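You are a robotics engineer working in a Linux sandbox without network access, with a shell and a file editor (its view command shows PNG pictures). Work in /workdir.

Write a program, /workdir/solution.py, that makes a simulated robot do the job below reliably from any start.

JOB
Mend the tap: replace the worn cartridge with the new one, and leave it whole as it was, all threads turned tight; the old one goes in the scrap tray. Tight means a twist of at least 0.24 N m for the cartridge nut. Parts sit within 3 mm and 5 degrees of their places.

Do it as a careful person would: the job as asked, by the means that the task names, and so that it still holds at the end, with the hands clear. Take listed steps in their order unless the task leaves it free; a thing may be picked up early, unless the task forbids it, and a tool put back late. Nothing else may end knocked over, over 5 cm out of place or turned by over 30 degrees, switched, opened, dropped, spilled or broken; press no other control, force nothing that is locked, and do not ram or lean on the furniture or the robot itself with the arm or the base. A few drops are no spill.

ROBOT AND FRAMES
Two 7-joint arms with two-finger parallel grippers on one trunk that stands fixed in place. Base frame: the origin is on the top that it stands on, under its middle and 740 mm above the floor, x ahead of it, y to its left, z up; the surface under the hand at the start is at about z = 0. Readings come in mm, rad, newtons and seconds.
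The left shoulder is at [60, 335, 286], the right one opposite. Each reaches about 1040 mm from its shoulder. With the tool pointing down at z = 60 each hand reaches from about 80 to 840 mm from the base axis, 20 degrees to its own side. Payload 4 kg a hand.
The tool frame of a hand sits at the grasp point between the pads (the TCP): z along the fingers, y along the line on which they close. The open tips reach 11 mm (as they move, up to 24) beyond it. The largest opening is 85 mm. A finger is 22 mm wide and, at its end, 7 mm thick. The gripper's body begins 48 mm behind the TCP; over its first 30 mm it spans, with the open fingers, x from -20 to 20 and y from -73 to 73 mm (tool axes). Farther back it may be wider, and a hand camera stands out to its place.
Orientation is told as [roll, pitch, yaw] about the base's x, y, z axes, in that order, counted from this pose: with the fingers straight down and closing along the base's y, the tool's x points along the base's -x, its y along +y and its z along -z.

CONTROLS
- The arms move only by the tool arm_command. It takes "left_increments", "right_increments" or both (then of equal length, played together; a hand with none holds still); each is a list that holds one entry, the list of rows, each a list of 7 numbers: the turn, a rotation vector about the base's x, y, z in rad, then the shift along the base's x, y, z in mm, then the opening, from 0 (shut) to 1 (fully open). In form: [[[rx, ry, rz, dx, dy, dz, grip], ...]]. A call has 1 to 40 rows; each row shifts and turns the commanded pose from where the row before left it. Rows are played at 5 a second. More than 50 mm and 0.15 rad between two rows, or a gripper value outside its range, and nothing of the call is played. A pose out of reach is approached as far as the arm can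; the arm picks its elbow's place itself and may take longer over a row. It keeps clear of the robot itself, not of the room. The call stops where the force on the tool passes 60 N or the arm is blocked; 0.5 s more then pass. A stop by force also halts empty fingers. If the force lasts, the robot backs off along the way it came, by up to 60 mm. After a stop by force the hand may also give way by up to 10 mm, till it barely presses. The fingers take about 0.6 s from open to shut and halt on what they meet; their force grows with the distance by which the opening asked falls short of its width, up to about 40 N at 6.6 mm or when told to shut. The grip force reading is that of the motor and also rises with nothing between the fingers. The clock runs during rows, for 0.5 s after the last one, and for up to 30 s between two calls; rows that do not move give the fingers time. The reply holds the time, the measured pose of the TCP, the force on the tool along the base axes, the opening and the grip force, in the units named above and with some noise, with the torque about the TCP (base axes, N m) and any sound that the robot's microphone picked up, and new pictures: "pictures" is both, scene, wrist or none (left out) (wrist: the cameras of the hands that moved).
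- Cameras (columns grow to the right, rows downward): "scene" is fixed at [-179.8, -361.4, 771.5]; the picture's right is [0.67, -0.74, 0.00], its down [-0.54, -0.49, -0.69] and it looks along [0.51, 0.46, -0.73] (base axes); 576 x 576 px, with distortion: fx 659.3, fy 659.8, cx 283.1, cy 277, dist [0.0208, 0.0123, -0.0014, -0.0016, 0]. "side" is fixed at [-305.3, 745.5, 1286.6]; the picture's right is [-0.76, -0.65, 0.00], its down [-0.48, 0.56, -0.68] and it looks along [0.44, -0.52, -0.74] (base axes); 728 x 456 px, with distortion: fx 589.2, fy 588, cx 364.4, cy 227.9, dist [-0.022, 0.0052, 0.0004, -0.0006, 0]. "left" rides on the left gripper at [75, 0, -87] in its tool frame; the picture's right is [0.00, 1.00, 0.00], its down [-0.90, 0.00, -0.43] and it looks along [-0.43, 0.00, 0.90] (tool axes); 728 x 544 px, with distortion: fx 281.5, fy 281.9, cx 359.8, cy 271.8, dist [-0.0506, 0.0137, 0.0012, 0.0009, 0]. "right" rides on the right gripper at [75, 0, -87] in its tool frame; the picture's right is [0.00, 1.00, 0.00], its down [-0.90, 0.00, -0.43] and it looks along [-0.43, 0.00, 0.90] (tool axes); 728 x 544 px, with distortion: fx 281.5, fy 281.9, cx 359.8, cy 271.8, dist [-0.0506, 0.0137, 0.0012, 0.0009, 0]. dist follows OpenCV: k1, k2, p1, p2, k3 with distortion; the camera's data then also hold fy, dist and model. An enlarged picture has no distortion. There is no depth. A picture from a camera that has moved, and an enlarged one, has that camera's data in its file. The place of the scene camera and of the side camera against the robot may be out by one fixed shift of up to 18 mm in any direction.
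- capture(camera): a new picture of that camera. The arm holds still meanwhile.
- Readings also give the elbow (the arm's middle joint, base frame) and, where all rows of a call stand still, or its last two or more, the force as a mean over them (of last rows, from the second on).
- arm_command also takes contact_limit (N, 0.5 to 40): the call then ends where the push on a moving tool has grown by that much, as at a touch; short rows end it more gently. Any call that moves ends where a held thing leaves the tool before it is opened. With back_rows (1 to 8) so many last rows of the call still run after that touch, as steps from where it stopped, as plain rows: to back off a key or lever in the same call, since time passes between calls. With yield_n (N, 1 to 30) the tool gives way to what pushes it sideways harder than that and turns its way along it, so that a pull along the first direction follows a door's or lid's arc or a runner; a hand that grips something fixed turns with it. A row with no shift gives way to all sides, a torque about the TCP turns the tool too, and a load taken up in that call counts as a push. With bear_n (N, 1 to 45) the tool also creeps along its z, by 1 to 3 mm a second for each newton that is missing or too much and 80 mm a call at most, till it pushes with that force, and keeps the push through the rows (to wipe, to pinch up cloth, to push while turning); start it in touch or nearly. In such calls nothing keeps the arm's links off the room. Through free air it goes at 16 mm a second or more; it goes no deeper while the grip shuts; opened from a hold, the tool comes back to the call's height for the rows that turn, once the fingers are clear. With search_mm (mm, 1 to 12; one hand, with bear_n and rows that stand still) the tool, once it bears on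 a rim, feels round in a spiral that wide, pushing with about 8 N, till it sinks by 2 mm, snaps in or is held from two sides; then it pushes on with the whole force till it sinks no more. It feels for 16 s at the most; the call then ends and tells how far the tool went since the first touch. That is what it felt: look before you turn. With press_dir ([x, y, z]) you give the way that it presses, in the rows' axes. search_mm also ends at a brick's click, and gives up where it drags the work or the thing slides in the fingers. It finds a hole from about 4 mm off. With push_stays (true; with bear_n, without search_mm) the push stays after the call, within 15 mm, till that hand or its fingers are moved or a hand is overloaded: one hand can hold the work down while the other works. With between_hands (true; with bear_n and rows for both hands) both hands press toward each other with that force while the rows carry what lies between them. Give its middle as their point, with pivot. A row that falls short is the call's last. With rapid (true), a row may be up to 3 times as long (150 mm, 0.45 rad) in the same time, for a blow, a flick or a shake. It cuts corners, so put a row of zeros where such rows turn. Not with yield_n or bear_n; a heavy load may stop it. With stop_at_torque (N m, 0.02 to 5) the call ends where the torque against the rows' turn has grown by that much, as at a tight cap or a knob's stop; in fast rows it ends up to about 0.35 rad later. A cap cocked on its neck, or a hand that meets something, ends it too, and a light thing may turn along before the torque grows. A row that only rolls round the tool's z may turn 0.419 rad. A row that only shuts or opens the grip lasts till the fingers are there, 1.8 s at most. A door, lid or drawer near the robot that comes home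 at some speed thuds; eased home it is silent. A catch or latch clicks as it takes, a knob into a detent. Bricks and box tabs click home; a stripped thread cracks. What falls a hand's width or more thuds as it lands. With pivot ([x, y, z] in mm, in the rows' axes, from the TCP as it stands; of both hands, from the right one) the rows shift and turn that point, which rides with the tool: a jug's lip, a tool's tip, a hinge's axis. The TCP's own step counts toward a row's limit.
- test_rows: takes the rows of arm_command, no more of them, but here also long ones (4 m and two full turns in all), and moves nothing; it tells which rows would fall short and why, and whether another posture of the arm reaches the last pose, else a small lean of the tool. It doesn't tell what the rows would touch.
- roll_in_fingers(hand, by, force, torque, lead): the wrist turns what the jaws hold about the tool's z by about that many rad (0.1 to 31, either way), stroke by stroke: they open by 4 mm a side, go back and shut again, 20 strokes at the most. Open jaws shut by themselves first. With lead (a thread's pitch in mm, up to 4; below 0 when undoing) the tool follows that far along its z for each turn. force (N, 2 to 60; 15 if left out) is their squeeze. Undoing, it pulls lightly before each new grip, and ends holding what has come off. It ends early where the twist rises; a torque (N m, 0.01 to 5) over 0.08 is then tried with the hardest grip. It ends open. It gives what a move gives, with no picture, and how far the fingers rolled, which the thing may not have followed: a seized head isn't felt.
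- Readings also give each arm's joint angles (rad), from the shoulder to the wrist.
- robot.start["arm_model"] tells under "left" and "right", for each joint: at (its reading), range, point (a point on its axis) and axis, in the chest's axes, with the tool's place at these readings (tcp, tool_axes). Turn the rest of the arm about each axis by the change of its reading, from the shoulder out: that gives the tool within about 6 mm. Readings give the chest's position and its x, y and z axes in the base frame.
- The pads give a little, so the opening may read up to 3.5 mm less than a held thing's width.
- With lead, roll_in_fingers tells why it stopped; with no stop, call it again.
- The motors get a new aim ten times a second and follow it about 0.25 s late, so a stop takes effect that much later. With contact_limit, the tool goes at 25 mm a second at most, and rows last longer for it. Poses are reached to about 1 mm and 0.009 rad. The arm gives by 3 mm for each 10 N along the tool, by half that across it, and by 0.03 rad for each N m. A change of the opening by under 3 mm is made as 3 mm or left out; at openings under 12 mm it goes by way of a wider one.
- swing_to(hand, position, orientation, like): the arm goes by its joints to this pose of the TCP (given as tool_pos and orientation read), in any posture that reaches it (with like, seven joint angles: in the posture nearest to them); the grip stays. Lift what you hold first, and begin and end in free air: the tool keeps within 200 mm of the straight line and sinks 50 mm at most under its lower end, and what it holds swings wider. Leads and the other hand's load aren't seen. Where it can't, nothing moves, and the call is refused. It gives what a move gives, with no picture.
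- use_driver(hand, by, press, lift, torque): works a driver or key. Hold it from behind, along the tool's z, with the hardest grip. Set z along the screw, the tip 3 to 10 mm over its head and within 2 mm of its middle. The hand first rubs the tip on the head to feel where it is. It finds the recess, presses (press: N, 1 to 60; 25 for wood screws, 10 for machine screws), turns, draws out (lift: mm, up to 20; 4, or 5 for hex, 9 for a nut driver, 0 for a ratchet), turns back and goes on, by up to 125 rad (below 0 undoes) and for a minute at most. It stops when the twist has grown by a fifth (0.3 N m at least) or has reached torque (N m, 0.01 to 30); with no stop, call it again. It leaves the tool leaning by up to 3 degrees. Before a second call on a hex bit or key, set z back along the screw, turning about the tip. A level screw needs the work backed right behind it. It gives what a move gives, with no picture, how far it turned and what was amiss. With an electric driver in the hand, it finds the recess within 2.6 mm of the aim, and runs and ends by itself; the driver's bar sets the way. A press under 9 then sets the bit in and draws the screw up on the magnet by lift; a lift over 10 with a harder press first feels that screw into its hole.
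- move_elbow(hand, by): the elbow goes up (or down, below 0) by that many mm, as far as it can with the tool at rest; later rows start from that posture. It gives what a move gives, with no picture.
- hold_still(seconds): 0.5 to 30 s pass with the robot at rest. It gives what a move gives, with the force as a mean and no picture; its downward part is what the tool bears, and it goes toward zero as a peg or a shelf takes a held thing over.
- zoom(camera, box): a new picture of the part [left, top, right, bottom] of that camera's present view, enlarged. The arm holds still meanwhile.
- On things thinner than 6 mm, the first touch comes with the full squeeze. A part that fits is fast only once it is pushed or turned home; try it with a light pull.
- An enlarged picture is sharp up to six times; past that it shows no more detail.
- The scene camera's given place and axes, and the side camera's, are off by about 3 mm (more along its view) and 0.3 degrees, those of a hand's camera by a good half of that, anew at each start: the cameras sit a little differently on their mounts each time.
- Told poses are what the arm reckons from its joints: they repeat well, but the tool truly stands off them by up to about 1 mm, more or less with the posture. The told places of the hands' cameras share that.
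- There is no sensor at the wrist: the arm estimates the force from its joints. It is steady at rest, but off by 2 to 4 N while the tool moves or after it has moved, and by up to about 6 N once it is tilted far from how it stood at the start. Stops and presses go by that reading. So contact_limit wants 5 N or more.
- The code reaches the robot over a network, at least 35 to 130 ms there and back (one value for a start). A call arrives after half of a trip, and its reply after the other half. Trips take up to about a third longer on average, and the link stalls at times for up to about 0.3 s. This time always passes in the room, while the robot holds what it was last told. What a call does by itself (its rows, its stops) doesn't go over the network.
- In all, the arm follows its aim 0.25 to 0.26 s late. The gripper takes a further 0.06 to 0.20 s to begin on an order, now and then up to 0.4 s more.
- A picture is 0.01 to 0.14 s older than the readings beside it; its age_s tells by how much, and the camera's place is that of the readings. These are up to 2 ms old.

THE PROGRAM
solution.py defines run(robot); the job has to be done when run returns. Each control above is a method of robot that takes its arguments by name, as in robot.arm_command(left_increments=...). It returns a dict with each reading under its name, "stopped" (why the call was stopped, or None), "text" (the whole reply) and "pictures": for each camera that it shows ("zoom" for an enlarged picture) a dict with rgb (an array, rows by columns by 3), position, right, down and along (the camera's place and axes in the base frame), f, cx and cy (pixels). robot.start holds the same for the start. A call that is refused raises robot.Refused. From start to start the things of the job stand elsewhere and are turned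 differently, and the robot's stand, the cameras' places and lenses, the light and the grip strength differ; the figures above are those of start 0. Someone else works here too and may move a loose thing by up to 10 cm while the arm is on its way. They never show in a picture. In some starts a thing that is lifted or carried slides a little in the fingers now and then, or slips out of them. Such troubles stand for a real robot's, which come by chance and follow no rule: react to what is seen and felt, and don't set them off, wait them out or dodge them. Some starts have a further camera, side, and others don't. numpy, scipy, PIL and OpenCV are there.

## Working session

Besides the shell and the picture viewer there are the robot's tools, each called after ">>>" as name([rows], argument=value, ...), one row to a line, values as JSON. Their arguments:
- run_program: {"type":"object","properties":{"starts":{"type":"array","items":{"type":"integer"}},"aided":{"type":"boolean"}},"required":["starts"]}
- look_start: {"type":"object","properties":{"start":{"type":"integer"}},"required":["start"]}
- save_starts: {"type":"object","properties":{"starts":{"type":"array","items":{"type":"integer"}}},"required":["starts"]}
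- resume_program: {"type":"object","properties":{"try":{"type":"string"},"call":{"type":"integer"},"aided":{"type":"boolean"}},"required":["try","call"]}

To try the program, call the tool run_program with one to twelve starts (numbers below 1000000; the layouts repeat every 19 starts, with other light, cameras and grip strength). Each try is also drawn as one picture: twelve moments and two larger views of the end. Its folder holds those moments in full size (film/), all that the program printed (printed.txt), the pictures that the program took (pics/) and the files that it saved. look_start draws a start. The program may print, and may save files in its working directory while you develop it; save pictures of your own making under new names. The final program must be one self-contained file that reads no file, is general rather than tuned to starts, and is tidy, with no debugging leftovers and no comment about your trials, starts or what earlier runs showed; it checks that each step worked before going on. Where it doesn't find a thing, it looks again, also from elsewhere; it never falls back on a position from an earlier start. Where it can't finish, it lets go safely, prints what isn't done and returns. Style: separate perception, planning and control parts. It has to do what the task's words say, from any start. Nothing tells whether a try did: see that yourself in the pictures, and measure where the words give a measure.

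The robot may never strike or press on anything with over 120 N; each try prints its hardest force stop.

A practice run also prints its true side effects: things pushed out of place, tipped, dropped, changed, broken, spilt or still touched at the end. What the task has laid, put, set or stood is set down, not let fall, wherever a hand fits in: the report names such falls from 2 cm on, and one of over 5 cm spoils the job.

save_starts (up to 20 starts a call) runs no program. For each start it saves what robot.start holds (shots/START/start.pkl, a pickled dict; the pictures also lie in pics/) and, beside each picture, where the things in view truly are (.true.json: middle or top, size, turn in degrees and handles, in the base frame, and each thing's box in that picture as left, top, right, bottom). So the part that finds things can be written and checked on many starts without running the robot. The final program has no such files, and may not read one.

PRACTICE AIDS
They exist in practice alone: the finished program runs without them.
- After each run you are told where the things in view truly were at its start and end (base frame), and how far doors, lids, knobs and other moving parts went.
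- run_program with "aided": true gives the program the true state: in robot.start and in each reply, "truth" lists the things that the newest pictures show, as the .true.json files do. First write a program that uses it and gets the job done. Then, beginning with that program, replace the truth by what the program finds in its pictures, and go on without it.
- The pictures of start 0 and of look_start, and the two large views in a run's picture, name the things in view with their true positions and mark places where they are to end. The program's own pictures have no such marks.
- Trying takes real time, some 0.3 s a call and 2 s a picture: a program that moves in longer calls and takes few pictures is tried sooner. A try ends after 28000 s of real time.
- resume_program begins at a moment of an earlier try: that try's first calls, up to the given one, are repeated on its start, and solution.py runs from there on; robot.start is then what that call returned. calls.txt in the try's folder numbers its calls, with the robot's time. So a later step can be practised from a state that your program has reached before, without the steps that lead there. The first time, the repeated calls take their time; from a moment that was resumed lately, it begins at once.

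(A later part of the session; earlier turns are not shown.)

```bash
cd /workdir && wc -l src/*.py && cat build.sh && tail -n 80 solution.py && df -h . | tail -1
```

```text
    16 src/00_head.py
   285 src/10_geometry.py
   102 src/15_things.py
   185 src/20_view.py
   207 src/25_fit.py
   220 src/30_find.py
   458 src/40_plan.py
   161 src/50_control.py
   648 src/60_task.py
  2282 total
#!/bin/bash
cd /workdir; cat src/[0-9]*.py > dev/sol.py
if [ "$1" = final ]; then cp dev/sol.py solution.py; else cat dev/sol.py dev/tail.py > solution.py; fi
python3 -c "import ast;ast.parse(open('solution.py').read())"
        if o is _ctx.get('robot'): return 'robot'
class _Un(_pickle.Unpickler):
    def persistent_load(self, k): return _ctx['robot'] if k == 'robot' else _G[k]
    def find_class(self, m, n): return _G[n] if n in _G and isinstance(_G[n], type) and not m.startswith(('numpy', 'builtins')) else super().find_class(m, n)
class _Count:
    def __init__(self, r): self._r, self.start, self.Refused, self.n = r, r.start, r.Refused, 0
    def __getattr__(self, k):
        f = getattr(self._r, k)
        def g(**a):
            self.n += 1; r = f(**a)
            if k == 'test_rows': _ctx['test'] = r['text']
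            if r.get('t', 0) > self.start.get('t', 0) + CAP: raise KeyboardInterrupt('time cap')
            return r
        return g
import types as _types
_mod = _types.ModuleType('devsol'); _mod.__dict__.update(_G); _sys.modules['devsol'] = _mod
for _o in list(_G.values()):
    if isinstance(_o, type) and _o.__module__ == __name__: _o.__module__ = 'devsol'
_steps = Mender.steps
def _msteps(self):
    out = []
    for k, (name, step) in enumerate(_steps(self)):
        def g(k=k, name=name, step=step):
            if RESUME and k <= RESUME[1]:
                if k == RESUME[1]:
                    self.__dict__.update(_Un(open(RESUME[0] + '/state%d.pkl' % k, 'rb')).load())
                    for a in self.arms.values(): a.reading = self.robot.start
                return
            step()
            for v in self.panorama + [a.first_view for a in self.arms.values()]: v.blurs = {}
            if SAVE: _Pk(open('state%d.pkl' % k, 'wb')).dump(self.__dict__)
            print('== step %d done (%s) call %d t=%.0f' % (k, name, self.robot.n, self.arm.reading['t']))
        out.append((name, g))
    return out
Mender.steps = _msteps
_mi = Mender.__init__
def _minit(self, robot):
    if RESUME: self.robot = robot
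    else: _mi(self, robot)
Mender.__init__ = _minit
RESUME = ('/workdir/runs/036_start60', 0)
SAVE = True
CAP = 1300
_run = run
VERBOSE = True
def run(robot):
    t0 = _time.time()
    robot = _ctx['robot'] = _Count(robot)
    try: _run(robot)
    except (Exception, KeyboardInterrupt): print('Traceback', _tb.format_exc())
    import resource
    print('real %.0fs cpu %.0fs calls %d mem %d MB' % (_time.time()-t0, _time.process_time(), _ctx.get('calls', 0), resource.getrusage(resource.RUSAGE_SELF).ru_maxrss / 1024))
FORCE_DRAG = False
_ap = Mender.approach; _forced = {}
def _app(self, part, targets, pitch=np.pi):
    if FORCE_DRAG and not self.on_tap(part) and _forced.get(part, 0) < 3:
        _forced[part] = _forced.get(part, 0) + 1; return None
    return _ap(self, part, targets, pitch)
Mender.approach = _app
def _exp(self, part):
    arm=self.arm; arm.jaws(45)
    at=np.array([520,-560,135.]); az=np.arctan2(*(at-arm.reach.shoulder)[1::-1])
    for sign,leans in ((1,(45,55,65,75)),(-1,(55,65,72,80))):
        for lean in leans:
            # tool points outward, away from the shoulder
            axes=turn(EZ,az)@turn(EY,-np.radians(lean))@turn(EZ,0 if sign>0 else np.pi)@DOWN
            hand=pose(at,axes)
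            if abs(arm.reach.posture(hand)[3])>2.6:
                hand=pose(at,turn(EZ,1.0)@axes)
            path=arm.reach.arc(arm.pose,hand)
            if not arm.reaches(path): _b.print(sign,lean,'unreachable',_ctx['test'][:200]); continue
            arm.follow(path)
            low=min(carry(hand,s.skin)[:,2].min() for s in gripper(45))
            arm.feel(line(arm.pose,raised(hand,-low+8),10))
            stop=arm.feel(line(arm.pose,shifted(hand,-EZ*(at[2]-8)),2),contact_limit=7)
            _b.print('cam x up %.2f'%hand[2,0],lean,'model %.1f'%(at[2]-low),'true %.1f'%arm.pose[2,3],(stop or '')[:60],arm.read('wrist_force'),arm.read('moment'),arm.read('joint angles'))
            self.robot.capture(camera='scene')
            arm.go(hand)
    raise Stuck('done')
Mender.put_aside=_exp
/dev/vda        252G   18G   64G  23% /
```

```bash
cd /workdir && cat src/00_head.py src/10_geometry.py src/15_things.py
```

```text
"""Mend a mixer tap: swap its worn cartridge for the new one.

The lever, the dome cover and the cartridge nut come off and are stood on the table, the
worn cartridge goes to the scrap tray, and the tap is built up again round the new one.
"""
import contextlib
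import functools
import itertools
import re
from collections import namedtuple

import cv2
import numpy as np
from scipy.optimize import least_squares
from scipy.spatial.transform import Rotation

# ======================================================================================
# Geometry: poses are 4 x 4 matrices in mm; solids know their distance field and edges
# ======================================================================================

EX, EY, EZ = np.eye(3)
DOWN = np.diag([-1.0, 1.0, -1.0])


def pose(at=(0, 0, 0), axes=None):
    T = np.eye(4)
    T[:3, 3] = at
    if axes is not None:
        T[:3, :3] = axes
    return T


def turn(axis, angle):
    return Rotation.from_rotvec(np.asarray(axis, float) * angle).as_matrix()


def upright(at, yaw=0.0):
    return pose(at, turn(EZ, yaw))


def hand_down(at, yaw=0.0):
    return pose(at, turn(EZ, yaw) @ DOWN)


def inverse(T):
    return pose(-T[:3, :3].T @ T[:3, 3], T[:3, :3].T)


def carry(T, points):
    return np.asarray(points, float) @ T[:3, :3].T + T[:3, 3]


def shifted(T, by):
    return pose(T[:3, 3] + by, T[:3, :3])


def raised(T, by):
    return shifted(T, by * EZ)


def rotation_between(A, B):
    """The rotation vector, in base axes, that takes pose A's axes to pose B's."""
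    return Rotation.from_matrix(B[:3, :3] @ A[:3, :3].T).as_rotvec()


def yaw_of(T):
    """The heading of a part or a hand, read from its y axis."""
    return np.arctan2(-T[0, 1], T[1, 1])


def tilt_of(T):
    return np.arccos(np.clip(T[2, 2], -1, 1))


def apart(A, B):
    """The distance and the angle between two poses."""
    return norm(B[:3, 3] - A[:3, 3]), norm(rotation_between(A, B))


def alike(A, B, distance, angle):
    return norm(B[:3, 3] - A[:3, 3]) < distance and norm(rotation_between(A, B)) < angle


def nudged(T, pivot, shift, rotation):
    """The pose turned by a rotation vector about a point, and shifted."""
    R = turn(rotation, 1)
    return pose(pivot + shift + R @ (T[:3, 3] - pivot), R @ T[:3, :3])


def wrap(angle, period=2 * np.pi):
    return (angle + period / 2) % period - period / 2


def norm(v):
    return np.sqrt(np.einsum("...i,...i", v, v))


def unit(v):
    return v / np.maximum(norm(v), 1e-9)[..., None]


def lattice(*ticks):
    return np.stack(np.meshgrid(*ticks, indexing="ij"), -1).reshape(-1, len(ticks))


def ticks_within(reach, step):
    return np.arange(-int(reach / step), int(reach / step) + 1) * float(step)


def spaced(a, b, step):
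    """Points between a and b, at the middles of equal pieces."""
    a, b = np.asarray(a, float), np.asarray(b, float)
    n = max(2, int(norm(b - a) / step))
    return a + (b - a) * ((np.arange(n) + 0.5) / n)[:, None]


@functools.lru_cache(maxsize=4096)
def segment_edge(a, b, step):
    points = spaced(a, b, step)
    return np.hstack([points, np.tile(unit(np.subtract(b, a, dtype=float)), (len(points), 1))])


@functools.lru_cache(maxsize=4096)
def circle_edge(radius, z, step):
    a = np.linspace(0, 2 * np.pi, max(8, int(2 * np.pi * radius / step)), endpoint=False)
    c, s = np.cos(a), np.sin(a)
    return np.stack([radius * c, radius * s, z + 0 * a, -s, c, 0 * a], 1)


def outside(gaps):
    """The distance to a solid that is the overlap of mutually square slabs."""
    return norm(np.maximum(gaps, 0)) + np.minimum(gaps.max(-1), 0)


def stretch_within(normals, offsets, starts, ways):
    """From where to where, between 0 and 1, the lines start + t * way run inside all planes."""
    closing = ways @ normals.T + 1e-9
    t = (offsets - 0.2 - starts @ normals.T) / closing
    return np.maximum(np.where(closing < 0, t, 0).max(1), 0), np.minimum(np.where(closing > 0, t, 1).min(1), 1)


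class Solid:
    """A piece of a shape, placed by `frame` in its owner."""

    def __init__(self, frame=None):
        self.frame = pose() if frame is None else frame
        self.to_own = inverse(self.frame)

    def distance(self, points):
        return self.own_distance(carry(self.to_own, points))

    def blocks(self, starts, ends):
        """Which of the lines from start to end pass through the solid."""
        return self.own_blocks(carry(self.to_own, starts), (ends - starts) @ self.frame[:3, :3])

    def edges(self, eye, step):
        """Rows of point and direction on the creases, and on the outline seen from eye."""
        rows = np.vstack(self.own_edges(carry(self.to_own, eye), step))
        return np.hstack([carry(self.frame, rows[:, :3]), rows[:, 3:] @ self.frame[:3, :3].T])

    def skin(self, step):
        return carry(self.frame, self.own_skin(step))


class Box(Solid):
    NORMALS = np.vstack([np.eye(3), -np.eye(3)])

    def __init__(self, low, high, frame=None):
        super().__init__(frame)
        self.low, self.high = np.minimum(low, high) * 1.0, np.maximum(low, high) * 1.0
        corners = list(itertools.product(*zip(self.low, self.high)))
        self.creases = [(a, b) for a, b in itertools.combinations(corners, 2)
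                        if np.count_nonzero(np.subtract(a, b)) == 1]

    def own_distance(self, p):
        return outside(np.maximum(self.low - p, p - self.high))

    def own_blocks(self, starts, ways):
        enter, leave = stretch_within(self.NORMALS, np.r_[self.high, -self.low], starts, ways)
        return enter < leave

    def own_edges(self, eye, step):
        return [segment_edge(a, b, step) for a, b in self.creases]

    def own_skin(self, step):
        grid = lattice(*(np.linspace(a, b, int(np.ceil((b - a) / step)) + 1)
                         for a, b in zip(self.low, self.high)))
        return grid[self.own_distance(grid) > -1e-6]


class Lathe(Solid):
    """A solid of revolution about z; `profile` lists (radius, z) anticlockwise round its section."""

    def __init__(self, profile, frame=None):
        super().__init__(frame)
        a = np.array(profile, float)
        b = np.roll(a, -1, 0)
        sharp = np.sum(unit(b - a) * unit(a - np.roll(a, 1, 0)), 1) < 0.93
        self.rims = a[sharp & (a[:, 0] > 0)]
        faces = (a[:, 0] > 0) | (b[:, 0] > 0)
        self.feet, self.runs = a[faces], (b - a)[faces] + (0, 1e-4)

    def own_distance(self, p):
        r = np.hypot(p[..., 0], p[..., 1])[..., None] - self.feet[:, 0]
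        z = p[..., 2:] - self.feet[:, 1]
        dr, dz = self.runs.T
        share = np.clip((r * dr + z * dz) / (dr * dr + dz * dz), 0, 1)
        crossings = np.sum((z / dz >= 0) & (z / dz < 1) & (r < z / dz * dr), -1)
        return np.hypot(r - share * dr, z - share * dz).min(-1) * (1 - 2 * (crossings % 2))

    def own_blocks(self, starts, ways):
        dr, dz = self.runs.T
        share, climb = (starts[:, 2:] - self.feet[:, 1]) / dz, ways[:, 2:] / dz
        radius, growth = self.feet[:, 0] + share * dr, climb * dr
        p, w = starts[:, :2], ways[:, :2]
        a = np.sum(w * w, 1)[:, None] - growth ** 2 + 1e-9
        b = np.sum(p * w, 1)[:, None] - radius * growth
        square = b * b - a * (np.sum(p * p, 1)[:, None] - radius ** 2)
        t = (-b + np.array([1, -1])[:, None, None] * np.sqrt(np.abs(square))) / a
        on_face = (square > 0) & (np.abs(share + t * climb - 0.5) <= 0.5)
        return np.any(on_face & (t > 1.2 / norm(ways)[:, None]) & (t < 1), (0, 2))

    def own_edges(self, eye, step):
        rows = [circle_edge(r, z, step) for r, z in self.rims]
        reach, bearing = np.hypot(eye[0], eye[1]), np.arctan2(eye[1], eye[0])
        for (r, z), (dr, dz) in zip(self.feet, self.runs):
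            cosine = (r + (eye[2] - z) * dr / dz) / (reach + 1e-9)
            if dz > 4 and abs(cosine) < 0.7:
                for a in bearing + np.arccos(cosine) * np.array([-1, 1]):
                    way = np.array([np.cos(a), np.sin(a)])
                    rows.append(segment_edge((*(r * way), z), (*((r + dr) * way), z + dz), step))
        return rows

    def own_skin(self, step):
        rims = [foot + run * share for foot, run in zip(self.feet, self.runs)
                for share in np.linspace(0, 1, int(norm(run) / step) + 1, endpoint=False)]
        return np.vstack([circle_edge(r, z, step)[:, :3] for r, z in rims if r > 0])


class Hexagon(Solid):
    """A bored hexagonal prism along z with two of its flats square to y."""

    def __init__(self, across, z0, z1, bore):
        super().__init__()
        self.z0, self.z1, self.bore = z0, z1, bore
        a = np.arange(7) * np.pi / 3
        self.corners = np.stack([np.cos(a), np.sin(a)], 1) * across / np.sqrt(3)
        self.normals = np.vstack([np.stack([-np.sin(a[:6]), np.cos(a[:6]), np.zeros(6)], 1), EZ, -EZ])
        self.offsets = np.r_[[across / 2] * 6, z1, -z0]

    def own_distance(self, p):
        gaps = p @ self.normals.T - self.offsets
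        d = outside(np.stack([gaps[..., :6].max(-1), gaps[..., 6:].max(-1)], -1))
        return np.maximum(d, self.bore - norm(p[..., :2]))

    def own_blocks(self, starts, ways):
        enter, leave = stretch_within(self.normals, self.offsets, starts, ways)
        widest = np.maximum(*(norm((starts + t[:, None] * ways)[:, :2]) for t in (enter, leave)))
        return (enter < leave) & (widest > self.bore + 0.2)

    def own_edges(self, eye, step):
        rows = [circle_edge(self.bore, self.z1, step)]
        for a, b in zip(self.corners, self.corners[1:]):
            rows += [segment_edge((*a, z), (*b, z), step) for z in (self.z0, self.z1)]
            rows.append(segment_edge((*a, self.z0), (*a, self.z1), step))
        return rows

    def own_skin(self, step):
        corners = [(*c, z) for c in self.corners[:6] for z in (self.z0, self.z1)]
        return np.vstack([corners, np.vstack(self.own_edges(None, step))[:, :3]])


def rod(a, b, radius):
    along, length = unit(np.subtract(b, a, dtype=float)), norm(np.subtract(b, a))
    across = unit(np.cross(along, EZ if abs(along[2]) < 0.9 else EX))
    frame = pose(a, np.stack([across, np.cross(along, across), along], 1))
    return Lathe([(0, 0), (radius, 0), (radius, length), (0, length)], frame)


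class Shape:
    """A union of solids. `marks` are painted circles, as (centre, radius), square to z."""

    def __init__(self, solids, marks=()):
        self.solids, self.marks = solids, marks
        self.skin = np.vstack([s.skin(7.0) for s in solids])
        low, high = self.skin.min(0), self.skin.max(0)
        self.middle, self.size = (low + high) / 2, high - low
        self.radius = norm(self.skin - self.middle).max()
        self.pivot = self.middle[2] * EZ

    def distance(self, points):
        return np.min([s.distance(points) for s in self.solids], 0)

    def blocks(self, starts, ends):
        return np.any([s.blocks(starts, ends) for s in self.solids], 0)

    def edges(self, eye, step):
        marks = [circle_edge(radius, 0, step) + np.r_[centre, 0, 0, 0] for centre, radius in self.marks]
        return np.vstack([s.edges(eye, step) for s in self.solids] + marks)


# ======================================================================================
# The things of the job. The tap's frame lies on the table under its axis; the lever
# points along -x and the red dots lie toward +y. A seated part has the same axes.
# ======================================================================================

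# A way to hold a part: the pads' middle lies `height` up its axis, the fingertips reach
# `bite` beyond that, and the jaws close across `width` at one of the `spins`.
Grip = namedtuple("Grip", "height bite width spins cost")
FACETS = np.radians(np.arange(7.5, 360, 15))
FLATS = np.radians(np.arange(0, 360, 60))
STEM = 9


class Part(Shape):
    """A loose part. `seat` is the height of its foot in the tap, `period` the turn after
    which its outline repeats, and `dots` the (height, radius) of its red and blue dot."""

    def __init__(self, name, solids, seat, grips, period, dots=None):
        self.dots = None if dots is None else np.array([(0, 8, dots[0]), (0, -8, dots[0])])
        super().__init__(solids, [] if dots is None else [(centre, dots[1]) for centre in self.dots])
        self.name, self.seat, self.grips, self.period = name, seat, grips, period


def cartridge(name):
    solids = [Lathe([(0, 4), (17.5, 4), (17.5, 34.7), (16.5, 35.7), (12, 35.7), (12, 51.4), (11.1, 52.3), (0, 52.3)]),
              Box((-STEM / 2, -STEM / 2, 52.3), (STEM / 2, STEM / 2, 68.3))]
    square = np.arange(4) * np.pi / 2
    grips = [Grip(61, 6.5, STEM, square, 0.2), Grip(65, 5, STEM, square, 0.6),
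             Grip(46, 5, 24, FACETS, 0.0), Grip(49, 4, 24, FACETS, 0.5),
             Grip(22, 8, 35, FACETS, 0.1), Grip(31, 5, 35, FACETS, 0.5), Grip(11, 5, 35, FACETS, 0.5)]
    part = Part(name, solids, 87, grips, np.pi / 2, (52.4, 2.6))
    part.skin = np.vstack([part.skin, circle_edge(14, 0, 7)[:, :3]])  # the pegs under its base
    return part


LEVER = Part("lever", [Lathe([(0, 0), (22.5, 0), (22.5, 20.9), (19.4, 24), (0, 24)]),
                       Box((-68.2, -9, -7), (0, 9, 0), pose((-16.1, 0, 23.9), turn(EY, np.radians(6))))],
             144, [Grip(12, 7, 45, FACETS[[0, 11, 12, 23]], 0), Grip(12, 7, 45, FACETS, 0.3)], 2 * np.pi, (24.5, 3))
DOME = Part("dome cover",
            [Lathe([(21.5, 0), (24, 0), (23.9, 12.1), (22.55, 16.85), (9.45, 18.55), (9.45, 15.55), (20.5, 14)])],
            125.2, [Grip(9, 5, 47.7, FACETS, 0)], 0)
NUT = Part("cartridge nut", [Hexagon(34.1, 5.6, 16.3, 12.45), Lathe([(12.45, 0), (17.4, 0), (17.4, 6.5), (12.45, 6.5)])],
           122, [Grip(11, 4.8, 34.1, FLATS, 0), Grip(11, 4.8, 39.4, FLATS + np.pi / 6, 0.7)], np.pi / 3)
NEW = cartridge("new cartridge")
WORN = cartridge("worn cartridge")

SLAB = Shape([Box((-70, -110, 18), (90, 110, 38))])
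BODY = Shape([Lathe([(0, 38), (24, 38), (24, 124.2), (23.2, 125), (19.5, 125), (18, 123.5), (18, 87), (0, 87)])])
SPOUT = Shape([rod((20, 0, 67), (160, 0, 128.5), 8.5), rod((163, 0, 136), (170, 0, 96), 11)])
BLOCK = Shape([Box((-30, -75, 0), (30, 75, 20))])
TRAY_FLOOR = 4
TRAY = Shape([Box((-65, -50, 0), (65, 50, TRAY_FLOOR))]
             + [Box((-65, s * 47, 0), (65, s * 50, 30)) for s in (-1, 1)]
             + [Box((s * 62, -50, 0), (s * 65, 50, 30)) for s in (-1, 1)])
TOPS = (SLAB, 38), (BLOCK, 20), (TRAY, TRAY_FLOOR)
LEAFLET_FACE = Box((-210, 0, 0), (210, 12, 297), pose(axes=turn(EX, -0.48)))
LEAFLET = Shape([LEAFLET_FACE, Box((-210, 105, 0), (210, 150, 190))])
THREAD_PITCH = 1.0
THREAD_TURNS = 3
BOARD_HEIGHT = 20

# The robot's own fixed parts, in the base frame, and its hands.
TRUNK = Shape([rod((0, 0, 0), (0, 0, 75), 48), Box((-112, -36, 72), (72, 36, 100)),
               rod((0, 0, 95), (-130, 0, 560), 22)])
ARM_FEET = [Shape([rod((60, y, 0), (60, y, 345), 55)]) for y in (330, -330)]
WIDEST = 85


def tip_reach(opening):
    """How far the fingertips reach beyond the TCP: they swing on links as the jaws move."""
    return np.sqrt(57.5 ** 2 - (opening / 2 - 5.7) ** 2) - 33.2


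@functools.lru_cache(maxsize=None)
def gripper(opening):
    """The hand's shape in the tool frame, in two pieces: the fingertips and the rest."""
    tip, half = tip_reach(opening), opening / 2
    crank = 0.8 * (1 - opening / WIDEST) - 0.13
    knuckle = np.array([30.6 + 31.8 * np.cos(crank), -83.5 + 31.8 * np.sin(crank)])
    inner, outer = np.array([half + 7.5, tip - 44.5]), np.array([half + 25.5, tip - 51])

    def link(a, b, width, side):
        angle = np.arctan2(-side * (b[0] - a[0]), b[1] - a[1])
        frame = pose((0, side * a[0], a[1]), turn(EX, angle))
        return Box((-width, -6, -5), (width, 6, norm(b - a) + 5), frame)

    tips, rest = [], [Box((-20, -40, -80), (20, 40, -48)), rod((0, 0, -135), (0, 0, -76), 42),
                      rod((0, 0, -350), (0, 0, -135), 48),
                      Box((55, -16, -135), (105, 16, -75)), Box((40, -46, -190), (85, 46, -140)),
                      Box((-75, -25, -150), (-35, 25, -95))]
    for side in (-1, 1):
        tips += [Box((-11, side * half, tip - 37.5), (11, side * (half + 7), tip)),
                 Box((-11, side * (half + 7), tip - 40), (11, side * (half + 15), tip - 6))]
        rest += [link(inner, outer, 14, side), link(outer, knuckle, 14, side),
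                 link(np.array([13.2, -77.5]), inner, 19.5, side),
                 link(np.array([30.6, -83.5]), knuckle, 14, side)]
    return Shape(tips), Shape(rest)


OTHER_HAND = Shape([solid for piece in gripper(WIDEST) for solid in piece.solids])
```

>>> resume_program(try="036_start60", call=40)

```text
start 60: the program ran to its end; ended at 75 s after 20 calls; force stops 0; side effects: none; picture: runs/039_start60/film.png
truly, at the start (base frame, mm): new cartridge middle [441.0, -275.0, 34.0], turned 19.0 degrees; dome cover middle [354.0, -184.0, 134.0], turned -45.0 degrees; tap lever middle [331.0, -206.0, 160.0], turned -45.0 degrees; scrap top [264.0, -486.0, 4.0], turned -63.0 degrees; scrap tray middle [264.0, -486.0, 15.0], turned -63.0 degrees; leaflet middle [390.0, 123.0, 133.0], turned -31.0 degrees
truly, at the end (base frame, mm): new cartridge middle [441.0, -275.0, 34.0], turned 19.0 degrees; dome cover middle [354.0, -184.0, 134.0], turned -45.0 degrees; tap lever middle [331.0, -206.0, 160.0], turned -45.0 degrees; scrap top [264.0, -486.0, 4.0], turned -63.0 degrees; leaflet middle [390.0, 123.0, 133.0], turned -31.0 degrees; scrap tray middle [264.0, -486.0, 15.0], turned -63.0 degrees
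cam x up -0.71 45 model 23.2 true 23.7 stopped in row 7 (right hand): the force on the tool changed [ 0.8 -0.4 -1.5] [ 0.06 -0.13 -0.01] [-0.02  0.98  0.63  2.37  0.39 -0.99  2.51]
cam x up -0.82 55 model 43.0 true 24.1 stopped in row 16 (right hand): the force on the tool change [ 0.8 -1.   0.1] [0.15 0.13 0.03] [-0.03  1.15  0.59  2.44  0.19 -1.35  2.58]
1 65 unreachable right hand would fall short: row 2 (row 2: joint 4 at its end (1 is at the shoulder); short by 0.0 mm and 0.07 rad; another posture of the arm reaches the last pose)
1 75 unreachable right hand would fall short: row 2, 3 (row 2: joint 4, 7 at its end (1 is at the shoulder); short by 1.0 mm and 0.122 rad; no clear posture reaches the last pose from here; it does with the tool turne
-1 55 unreachable right hand would fall short: row 15, 16, 17, 18, 19, 20, 21, 22, 23, 24, 25, 26, 27, 28, 29, 30, 31, 32, 33, 34, 35, 36, 37 (row 15: joint 6, 7 at its end (1 is at the shoulder); short by 1.0 mm and 0
-1 65 unreachable right hand would fall short: row 14, 15, 16, 17, 18, 19, 20, 21, 22, 23, 24, 25, 26, 27, 28, 29, 30, 31, 32, 33, 34, 35, 36, 37, 38 (row 14: joint 6, 7 at its end (1 is at the shoulder); short by 1.0 
-1 72 unreachable right hand would fall short: row 14, 15, 16, 17, 18, 19, 20, 21, 22, 23, 24, 25, 26, 27, 28, 29, 30, 31, 32, 33, 34, 35, 36, 37, 38 (row 14: joint 6, 7 at its end (1 is at the shoulder); short by 1.0 
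-1 80 unreachable right hand would fall short: row 14, 15, 16, 17, 18, 19, 20, 21, 22, 23, 24, 25, 26, 27, 28, 29, 30, 31, 32, 33, 34, 35, 36, 37, 38, 39 (row 14: joint 6, 7 at its end (1 is at the shoulder); short by 
Could not take off the lever: done.
real 40s cpu 1s calls 10 mem 135 MB
```

```bash
cd /workdir && cat src/40_plan.py
```

```text
# ======================================================================================
# Planning: what the arm reaches, what is in the way, and how to take hold of a part
# ======================================================================================

STAND_OFF = 60
JAW_GAP = 16
MOST_LEAN = 1.03
DRAG_OPENING = 14
DETOURS = [(turned, outward) for outward in (0, -80, 80, -160) for turned in (0.5, 0, 1)]

# A grasp is the hand's pose in the part's frame, with the mm that the hand keeps in reserve
# and the `gap` by which the jaws open wider; a load is a part with its pose in the hand.
Grasp = namedtuple("Grasp", "pose width reserve pitch cost gap", defaults=(0, 0, JAW_GAP))
Load = namedtuple("Load", "part pose")

# A target is a pose for a part. Where it may also be let go of tipped, to topple by
# itself, `tipping` is what that costs for each rad.
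Target = namedtuple("Target", "pose cost tipping", defaults=(0, None))


def line(a, b, step=15.0):
    """Poses on the straight way from a to b, without a."""
    distance, angle = apart(a, b)
    count = max(1, int(np.ceil(max(distance / step, angle / 0.12))))
    shift, rotation = b[:3, 3] - a[:3, 3], rotation_between(a, b)
    return [nudged(a, a[:3, 3], shift * k / count, rotation * k / count) for k in range(1, count + 1)]


def backed(T, by):
    return T @ pose((0, 0, -by))


def lean_of(T):
    """The rotation vector that tips a hand from straight down to how it stands."""
    axis = np.cross(-EZ, T[:3, 2])
    return unit(axis) * np.arctan2(norm(axis), -T[2, 2])


class Reach:
    """A rough model of one arm, with its elbow up. It keeps away from the ground-plan points
    in `other_arm` and from the `barred` poses, which it has turned out not to reach."""

    def __init__(self, start, side):
        model = start["arm_model"][side]
        joints = np.array(model["point"])
        self.shoulder = joints[1] + start["chest position"]
        self.upper, self.fore, self.hand = norm(np.diff([*joints[1::2], model["tcp"]], axis=0))
        self.sense = np.sign(model["axis"][0][2])
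        self.other_arm, self.barred = np.zeros((0, 2)), []

    def posture(self, T):
        """The arm's stretch, the azimuth of its plane, and the wrist's bend and roll."""
        span = T[:3, 3] - self.hand * T[:3, 2] - self.shoulder
        stretch, azimuth = norm(span), np.arctan2(span[1], span[0])
        cosine = (self.fore ** 2 + stretch ** 2 - self.upper ** 2) / (2 * self.fore * stretch)
        rise = np.arcsin(span[2] / stretch) - np.arccos(np.clip(cosine, -1, 1))
        forearm = np.array([np.cos(rise) * np.cos(azimuth), np.cos(rise) * np.sin(azimuth), np.sin(rise)])
        hinge = np.cross(forearm, T[:3, 2])
        bend = np.arctan2(norm(hinge), forearm @ T[:3, 2])
        if hinge[1] * np.cos(azimuth) < hinge[0] * np.sin(azimuth):
            bend = -bend
        return stretch, azimuth, bend, np.arctan2(hinge @ T[:3, 0], -hinge @ T[:3, 1])

    def strain(self, T):
        """How awkward the pose is for the arm; endless where it is out of reach."""
        stretch, _, bend, roll = self.posture(T)
        if not (252 < stretch < self.upper + self.fore - 10 and 0.1 < bend < 1.98 and abs(roll) < 2.65):
            return np.inf
        elbow_room = self.elbow_room(T)
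        if elbow_room < 0 or any(alike(T, B, 12, 0.25) for B in self.barred):
            return np.inf
        return (0.3 * (roll / 2.65) ** 4 + (max(0, 330 - stretch, stretch - 640, 60 - elbow_room) / 100) ** 2
                + 2 * (stretch < 268 or bend < 0.25))

    def gap_to_other_arm(self, points):
        """How much nearer to the other arm a wrist over each of the points may come."""
        return np.min(norm(points[:, None, :2] - self.other_arm), 1, initial=1e3) - 135

    def elbow_room(self, T):
        return self.gap_to_other_arm(carry(T, [(0, 0, -170), (0, 0, -self.hand)])).min()

    def polar(self, T):
        """The pose as radius, azimuth and height about the shoulder, unwrapped yaw and lean."""
        x, y = T[:2, 3] - self.shoulder[:2]
        lean = lean_of(T)
        yaw = yaw_of(pose(axes=turn(-lean, 1) @ T[:3, :3]))
        _, azimuth, _, roll = self.posture(T)
        about = azimuth + np.pi + roll
        return np.r_[np.hypot(x, y), np.arctan2(y, x), T[2, 3], about + wrap(yaw - about), lean]

    def from_polar(self, c):
        at = np.r_[self.shoulder[:2] + c[0] * np.array([np.cos(c[1]), np.sin(c[1])]), c[2]]
        return pose(at, turn(c[4:], 1) @ turn(EZ, c[3]) @ DOWN)

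    def over(self, at, roll):
        """The hand pointing down at a place, with the wrist at that roll."""
        x, y = at[:2] - self.shoulder[:2]
        return hand_down(at, np.arctan2(y, x) + np.pi + roll)

    def arc(self, a, b):
        """Poses from a to b round the shoulder, turning the way that the wrist can."""
        return self.sweep(self.polar(a), self.polar(b))

    def sweep(self, ca, cb):
        gaps = np.abs(cb - ca)
        length = norm(gaps[:3] * (1, max(ca[0], cb[0]), 1))
        count = max(1, int(np.ceil(max(length / 38, (gaps[3] + norm(gaps[4:])) / 0.138))))
        return [self.from_polar(c) for c in np.linspace(ca, cb, count + 1)[1:]]

    def detour(self, a, b, turned, outward):
        """The arc bent outward in its middle, where that share of the hand's turn is done."""
        ca, cb = self.polar(a), self.polar(b)
        if (turned, outward) == DETOURS[0]:
            return self.sweep(ca, cb)
        via = (ca + cb) / 2
        via[0] += outward
        via[3:] = ca[3:] + turned * (cb[3:] - ca[3:])
        via[3] += (0.5 - turned) * (cb[1] - ca[1])
        return self.sweep(ca, via) + self.sweep(via, cb)


class World:
    """Where the things are believed to be."""

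    def __init__(self):
        self.places = {shape: pose() for shape in (TRUNK, *ARM_FEET)}
        self.table = TableMap()

    def others(self, *but):
        return [(shape, T) for shape, T in self.places.items() if shape not in but]

    def distance(self, points, but=(), cap=32.0):
        """How far each point is from the nearest thing, up to cap."""
        gaps = np.full(len(points), cap)
        centre = points.mean(0)
        spread = norm(points - centre).max()
        for shape, T in self.others(*but):
            if norm(carry(T, shape.middle) - centre) < spread + shape.radius + cap:
                own = carry(inverse(T), points)
                near = np.flatnonzero(np.all(np.abs(own - shape.middle) < shape.size / 2 + cap, 1))
                if len(near):
                    gaps[near] = np.minimum(gaps[near], shape.distance(own[near]))
        return gaps

    def clearance(self, shape, T, but=()):
        points = carry(T, shape.skin)
        return min(self.distance(points, but).min(), (points[:, 2] - self.table.height(points)).min())

    def overlaps(self, part, T):
        points = carry(T, part.skin)
        return min(self.distance(points, [part]).min(), points[:, 2].min()) < -3.5

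    def slides(self, part, shift):
        """Whether the part can slide by the shift without meeting anything or going over an edge."""
        T = self.places[part]
        level = carry(T, part.skin)[:, 2].min()
        under = carry(T, part.pivot) * (1, 1, 0) + shift + circle_edge(18, level - 3, 14)[:, :3]
        gaps = [self.clearance(part, S, [part]) for S in line(raised(T, 3), shifted(T, shift + 3 * EZ), 8)]
        return min(gaps) > -1 and (level < 10 or self.distance(under, [part]).max() < 0)

    def resting_places(self, middle):
        """Points all over the table and what is on it, where a small part could lie."""
        places = middle + lattice(ticks_within(650, 6), ticks_within(650, 6), [12])
        places[:, 2] += self.table.height(places)
        for shape, top in TOPS:
            if shape in self.places:
                on_top = carry(inverse(self.places[shape]), places * (1, 1, 0) + (top - 1) * EZ)
                places[shape.distance(on_top) < 0, 2] = top + 12
        return places[places[:, 2] < 80]

    def at_rest(self, part, T):
        """A fitted pose made to rest just on the level that it is close to, and upright if it nearly is."""
        for level in (*self.levels_near(T[:3, 3]), part.seat):
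            if tilt_of(T) < (0.04 if level == part.seat else 0.06) and abs(level - T[2, 3]) < 1.4:
                return upright(np.r_[T[:2, 3], level], yaw_of(T))
            rise = level - carry(T, part.skin)[:, 2].min()
            if 0 < rise < 3.5 and level != part.seat:
                return raised(T, rise)
        return T

    def levels_near(self, spot):
        """The heights on which a part near the spot could have come to rest."""
        levels = {0.0}
        for shape, top in TOPS:
            if shape in self.places:
                if shape.distance(carry(inverse(self.places[shape]), np.r_[spot[:2], top])) < 25:
                    levels.add(top)
        return sorted(levels)


@functools.lru_cache(maxsize=None)
def grasps_of(part):
    grasps = []
    for grip in part.grips:
        for spin, pitch in itertools.product(grip.spins, np.radians(np.arange(-165, 181, 15))):
            axes = turn(EZ, spin) @ turn(EY, pitch) @ DOWN
            at = grip.height * EZ - axes[:, 2] * (tip_reach(grip.width) - grip.bite)
            grasp = Grasp(pose(at, axes), grip.width, 2.5, abs(pitch), grip.cost)
            grasps += [grasp, grasp._replace(reserve=0.8, cost=grip.cost + 0.8, gap=JAW_GAP / 2)]
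    return grasps


class Planner:
    def __init__(self, world, reach):
        self.world, self.reach = world, reach

    def room(self, T, opening, load=None, but=()):
        """The least gap between the hand, with its load, and the things round it."""
        shapes = [(shape, T) for shape in gripper(round(opening))]
        if load:
            shapes.append((load.part, T @ load.pose))
        return min(self.world.clearance(shape, S, but) for shape, S in shapes)

    def routes(self, start, goal, opening, load=None):
        """Free ways up, over and down from start to goal: the direct one first, then detours."""
        margins = [min(15, self.room(T, opening, load) - 2) for T in (start, goal)]
        elbow_room = min(25, *map(self.reach.elbow_room, (start, goal))) - 2

        def free(path, margin):
            return (min(map(self.reach.elbow_room, path)) >= elbow_room
                    and all(self.room(T, opening, load) >= margin for T in path[::2] + path[1::2]))

        levels, a, b = [], start, goal
        for z in np.arange(max(start[2, 3], goal[2, 3]), 480, 25):
            rises = [line(T, raised(T, z - T[2, 3]), 30) for T in (a, b)]
            if not all(map(free, rises, np.minimum(margins, 5))):
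                break
            a, b = (rise[-1] for rise in rises)
            levels.append((a, b))
        for detour in DETOURS:
            for a, b in levels:
                over = self.reach.detour(a, b, *detour)
                if free(over, min(margins)):
                    yield line(start, a, 30) + over + line(b, goal, 30)
                    break

    def way_out(self, hand, opening, load):
        """The hand's pose once it has drawn its load clear: straight up or else back along the tool."""
        lifted = [raised(hand, STAND_OFF), backed(hand, 1.5 * STAND_OFF)]
        near = self.world.clearance(load.part, hand @ load.pose, [load.part])
        for out in lifted:
            if np.isfinite(self.reach.strain(out)) and all(
                    self.room(T, opening, None, [load.part]) > 2
                    and self.world.clearance(load.part, T @ load.pose, [load.part]) > min(near, 0) - 4
                    for T in line(hand, out, 20)):
                return out
        return None

    def tightness(self, part, T, grasp):
        """How cramped it is to take or leave the part at pose T; endless where it can't be done."""
        hand, wide = T @ grasp.pose, grasp.width + grasp.gap
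        least = np.inf
        for opening in (wide, grasp.width):
            tips, rest = (self.world.clearance(shape, hand, [part]) for shape in gripper(round(opening)))
            if min(tips, rest) < grasp.reserve:
                return np.inf
            least = min(least, rest, 2 * self.world.clearance(gripper(round(opening))[0], raised(hand, 6), [part]))
        hover = backed(hand, STAND_OFF)
        least = min(least, *(self.room(S, wide, None, [part]) for S in line(hand, hover, 15)))
        if (least < grasp.reserve or np.isinf(self.reach.strain(hover))
                or self.way_out(hand, grasp.width, Load(part, inverse(grasp.pose))) is None):
            return np.inf
        return 2 * max(0, 1 - least / 16) ** 2 + max(0, 6 - least) / 2

    def awkwardness(self, hand):
        lean = np.arccos(np.clip(-hand[2, 2], -1, 1))
        return np.inf if lean > MOST_LEAN + 0.03 else 1.5 * lean + self.reach.strain(hand)

    def placings(self, part, grasp, targets):
        """The (cost, target) pairs that the arm reaches with this grasp, the cheapest first."""
        options = [option for target in targets for option in eased(part, grasp, target)]
        costs = ((cost + self.awkwardness(T @ grasp.pose), T) for T, cost in options)
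        return sorted((c for c in costs if np.isfinite(c[0])), key=lambda c: c[0])

    def placing(self, part, grasp, targets, bound=np.inf):
        """The best (cost, target) for a part in this grasp, or None if none beats the bound."""
        best = None
        for cost, T in self.placings(part, grasp, targets)[:60]:
            if cost >= bound:
                break
            cost += self.tightness(part, T, grasp._replace(gap=JAW_GAP))
            if cost < bound:
                best, bound = (cost, T), cost
        return best

    def grasp(self, part, T, targets, pitch=np.pi):
        """The best grasp of the part at pose T that also takes it to one of the targets."""
        if not targets:
            return None
        grasps = [off_the_ground(part, T, g) for g in grasps_of(part) if g.pitch <= pitch and (T @ g.pose)[2, 2] < -0.4]
        cheapest = min(targets, key=lambda target: target.cost)

        def least_to_come(grasp):
            tipped = max(0, grasp.pitch - MOST_LEAN) * (cheapest.tipping or 0)
            return cheapest.cost + 1.5 * min(grasp.pitch, MOST_LEAN) + tipped

        ranked = [(g.cost + self.awkwardness(T @ g.pose), least_to_come(g), g) for g in grasps]
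        best, bound = None, np.inf
        for cost, to_come, grasp in sorted(ranked, key=lambda r: r[0] + r[1]):
            if cost + to_come >= bound - 0.08:
                break
            cost += self.tightness(part, T, grasp) if fits_the_jaws(part, grasp) else np.inf
            placing = cost + to_come < bound - 0.08 and self.placing(part, grasp, targets, bound - cost)
            if placing:
                best, bound = grasp, cost + placing[0]
        return best

    def parking(self, part, tap):
        """Targets for the part to stand on new spots of the table near the tap, with room to work round them."""
        ticks = ticks_within(500, 20)
        spots = tap[:3, 3] + lattice(ticks, ticks, [0])
        ground, shoulder = self.world.table.free_radius(spots), self.reach.shoulder[:2]
        low, high = (self.world.distance(spots + z * EZ, [part], 120.0) for z in (19, 110))
        high = np.minimum(high, self.reach.gap_to_other_arm(spots) + 20)
        room = np.min([ground, low, high], 0)
        if part in self.world.places:
            room[norm(spots - self.world.places[part][:3, 3]) < 50] = 0
        radius = norm(spots[:, :2] - shoulder)
        cramped = (np.minimum(ground + 30, high) < 65) | (low < 20) | (np.abs(radius - 490) > 215)
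        cramped = cv2.filter2D(cramped.reshape(len(ticks), -1) * 1.0, -1, disc(6) / disc(6).sum()).ravel()
        past_trunk = norm(np.linspace(shoulder, spots[:, :2], 12)).min(0)
        costs = ((norm(spots - tap[:3, 3]) / 380) ** 2 + 4 * np.maximum(1 - room / 100, 0) ** 2 + 6 * cramped
                 + np.maximum(0, np.maximum(340 - radius, radius - 600)) / 80 + np.maximum(0, 150 - past_trunk) / 50)
        chosen = []
        for i in np.argsort(costs):
            if (len(chosen) < 8 and room[i] > 45 and 285 < radius[i] < 690
                    and all(norm(spots[i] - spots[k]) > 50 for k in chosen)):
                chosen.append(i)
        targets = [(upright(spots[i], yaw), costs[i]) for i in chosen for yaw in np.arange(12) * np.pi / 6]
        rooms = [self.world.clearance(part, raised(T, 18), [part]) for T, _ in targets]
        return [Target(T, cost, 8) for (T, cost), gap in zip(targets, rooms) if gap > 17 and self.roomy(part, T)]

    def roomy(self, part, T):
        points = carry(T, part.skin)
        return self.world.table.free_radius(points).min() > 20 and self.world.distance(points, [part]).min() > 25

    def drags(self, part, targets):
        """Strokes, as the hand's first pose and its shift, in which the fingertips bear on a part
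        and draw it to where it can be taken to one of the targets."""
        T = self.world.places[part]

        def free(a, b):
            return (np.isfinite(self.awkwardness(b))
                    and all(self.room(S, DRAG_OPENING, None, [part]) > 3 for S in line(a, b)))

        hands = [hand for hand in touches(part, T) if free(hand, backed(hand, STAND_OFF)) and free(hand, hand)]
        hands.sort(key=self.awkwardness)
        for length in (60, 30, 100):
            shifts = [length * turn(EZ, a)[:, 0] for a in np.arange(16) * np.pi / 8]
            shifts.sort(key=lambda shift: -self.world.clearance(part, shifted(T, shift + 25 * EZ), [part]))
            for shift in (shift for shift in shifts if self.world.slides(part, shift)):
                hand = next((hand for hand in hands if free(hand, shifted(hand, shift))), None)
                if hand is not None and self.grasp(part, shifted(T, 0.75 * shift), targets):
                    yield hand, shift

    def scrapping(self):
        """Targets for the worn cartridge in the tray."""
        tray = self.world.places[TRAY]
        return [Target(tray @ upright((x, y, TRAY_FLOOR), yaw), np.hypot(x, y) / 60, 0.3)
                for x in (0, -28, 28) for y in (0, -14, 14) for yaw in np.arange(8) * np.pi / 4]

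    def viewpoints(self, point, height, count):
        """Free hand poses from which the camera sees the point from different sides."""
        options = []
        for roll in np.arange(-2.4, 2.5, 0.4):
            spots = (point + (dx, dy, height + dz) for dz in (0, 50, 110)
                     for dx, dy in ((0, 0), (60, 0), (-60, 0), (0, 60), (0, -60), (110, 0), (-110, 0)))
            for T in (self.reach.over(at, roll) for at in spots):
                eye = carry(T, MOUNT[:3, 3])
                ahead = carry(inverse(T), point)
                if (ahead[0] > -0.3 * ahead[2] and np.isfinite(self.reach.strain(T)) and self.room(T, WIDEST) > 20
                        and not screened(point[None], eye, [(s, S) for s, S in self.world.others()
                                                            if s in (SPOUT, BODY, SLAB)]).any()):
                    options.append((T, unit(eye - point)))
                    break
        chosen = options[len(options) // 2:][:1]
        while 0 < len(chosen) < min(count, len(options)):
            chosen.append(max(options, key=lambda o: min(norm(o[1] - c[1]) for c in chosen)))
        return sorted((T for T, _ in chosen), key=lambda T: self.reach.posture(T)[3])

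    def lookout(self, visited):
        """A free pose high over the table, as far as can be from the visited ones."""
        poses = [self.reach.from_polar([radius, azimuth, 380, azimuth + np.pi + roll, 0, 0, 0])
                 for radius in (300, 420, 540) for azimuth in np.arange(-1.8, 1.9, 0.3) for roll in (-2, 0, 2)]
        poses.sort(key=lambda T: -min(norm(carry(T, (-60, 0, 0)) - carry(S, (-60, 0, 0))) for S in visited))
        return next((T for T in poses if np.isfinite(self.reach.strain(T)) and self.room(T, WIDEST) > 20), None)

    def restings(self, start, busy, gain):
        """Where an idle hand at start can swing to be farther from the busy points by `gain`, the farthest first."""
        radius, azimuth, z, yaw = self.reach.polar(start)[:4]
        elbow_room = min(40, self.reach.elbow_room(start))

        def distance(T):
            arm = spaced(self.reach.shoulder, T[:3, 3], 40)
            return min(norm(arm[-3:, None, :2] - busy[:, :2]).min(), 450)

        options = []
        for way in (1, -1):
            for swing in way * np.arange(0.15, 2.0, 0.15):
                T = self.reach.from_polar([radius, azimuth + swing, z, yaw + swing, 0, 0, 0])
                if abs(azimuth + swing) > 2 or self.room(T, WIDEST) < 30 or self.reach.elbow_room(T) < elbow_room:
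                    break
                if distance(T) > distance(start) + gain:
                    options.append((5 * abs(swing) - distance(T), T))
        return [T for _, T in sorted(options, key=lambda option: option[0])]


def lowest_tip(hand, opening):
    return min(carry(hand, gripper(round(w))[0].skin)[:, 2].min() for w in (opening, opening + JAW_GAP))


def touches(part, T):
    """The poses in which the hand has its fingertips on top of the part, over its pivot."""
    points, centre = carry(T, part.skin), carry(T, part.pivot)
    top = np.r_[centre[:2], points[norm(points[:, :2] - centre[:2]) < 25, 2].max()]
    for spin, pitch in itertools.product(FACETS, np.radians(np.arange(-60, 61, 20))):
        axes = turn(EZ, spin) @ turn(EY, pitch) @ DOWN
        tips = gripper(DRAG_OPENING)[0].skin @ axes.T
        yield pose(top - tips[tips[:, 2] < tips[:, 2].min() + 0.5].mean(0), axes)


def off_the_ground(part, T, grasp):
    """The grasp moved up till the fingertips clear what the part lies on; it costs a poorer hold."""
    hand = T @ grasp.pose
    lack = max(0, carry(T, part.skin)[:, 2].min() + grasp.reserve + 0.1 - lowest_tip(hand, grasp.width))
    return grasp._replace(pose=inverse(T) @ raised(hand, lack), cost=grasp.cost + (lack / 20 if lack < 10 else np.inf))


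def eased(part, grasp, target):
    """(pose, cost) pairs for a target: tipped where that's allowed and spares the hand from
    leaning too far, and as low as the part and the fingertips let it."""
    if target.tipping is None:
        return [target[:2]]
    lean, level, options = lean_of(target.pose @ grasp.pose), target.pose[2, 3], []
    pivot = carry(target.pose, part.pivot)
    for tip in {max(0, norm(lean) - most) for most in (MOST_LEAN, 0.9, 0.75, 0.3)}:
        T = nudged(target.pose, pivot, 0, -unit(lean) * tip)
        rise = level - min(carry(T, part.skin)[:, 2].min(), lowest_tip(T @ grasp.pose, grasp.width) - 2.6)
        options.append((raised(T, rise), target.cost + target.tipping * tip + max(rise, 0) / 25))
    return options


def fits_the_jaws(part, grasp):
    """Whether the pads are all of the hand that touches the part."""
    points = carry(inverse(grasp.pose), part.skin)
    tips, rest = gripper(round(grasp.width + 4))
    return tips.distance(points).min() > 0.8 and rest.distance(points).min() > 3


def choose_side(start, places):
    """The arm for which the places lie best."""
    def worst(side):
        radii = [norm(p[:2] - Reach(start, side).shoulder[:2]) for p in places]
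        return max(max(0.6 * (320 - r), r - 580) for r in radii)

    return min(("right", "left"), key=worst)
```

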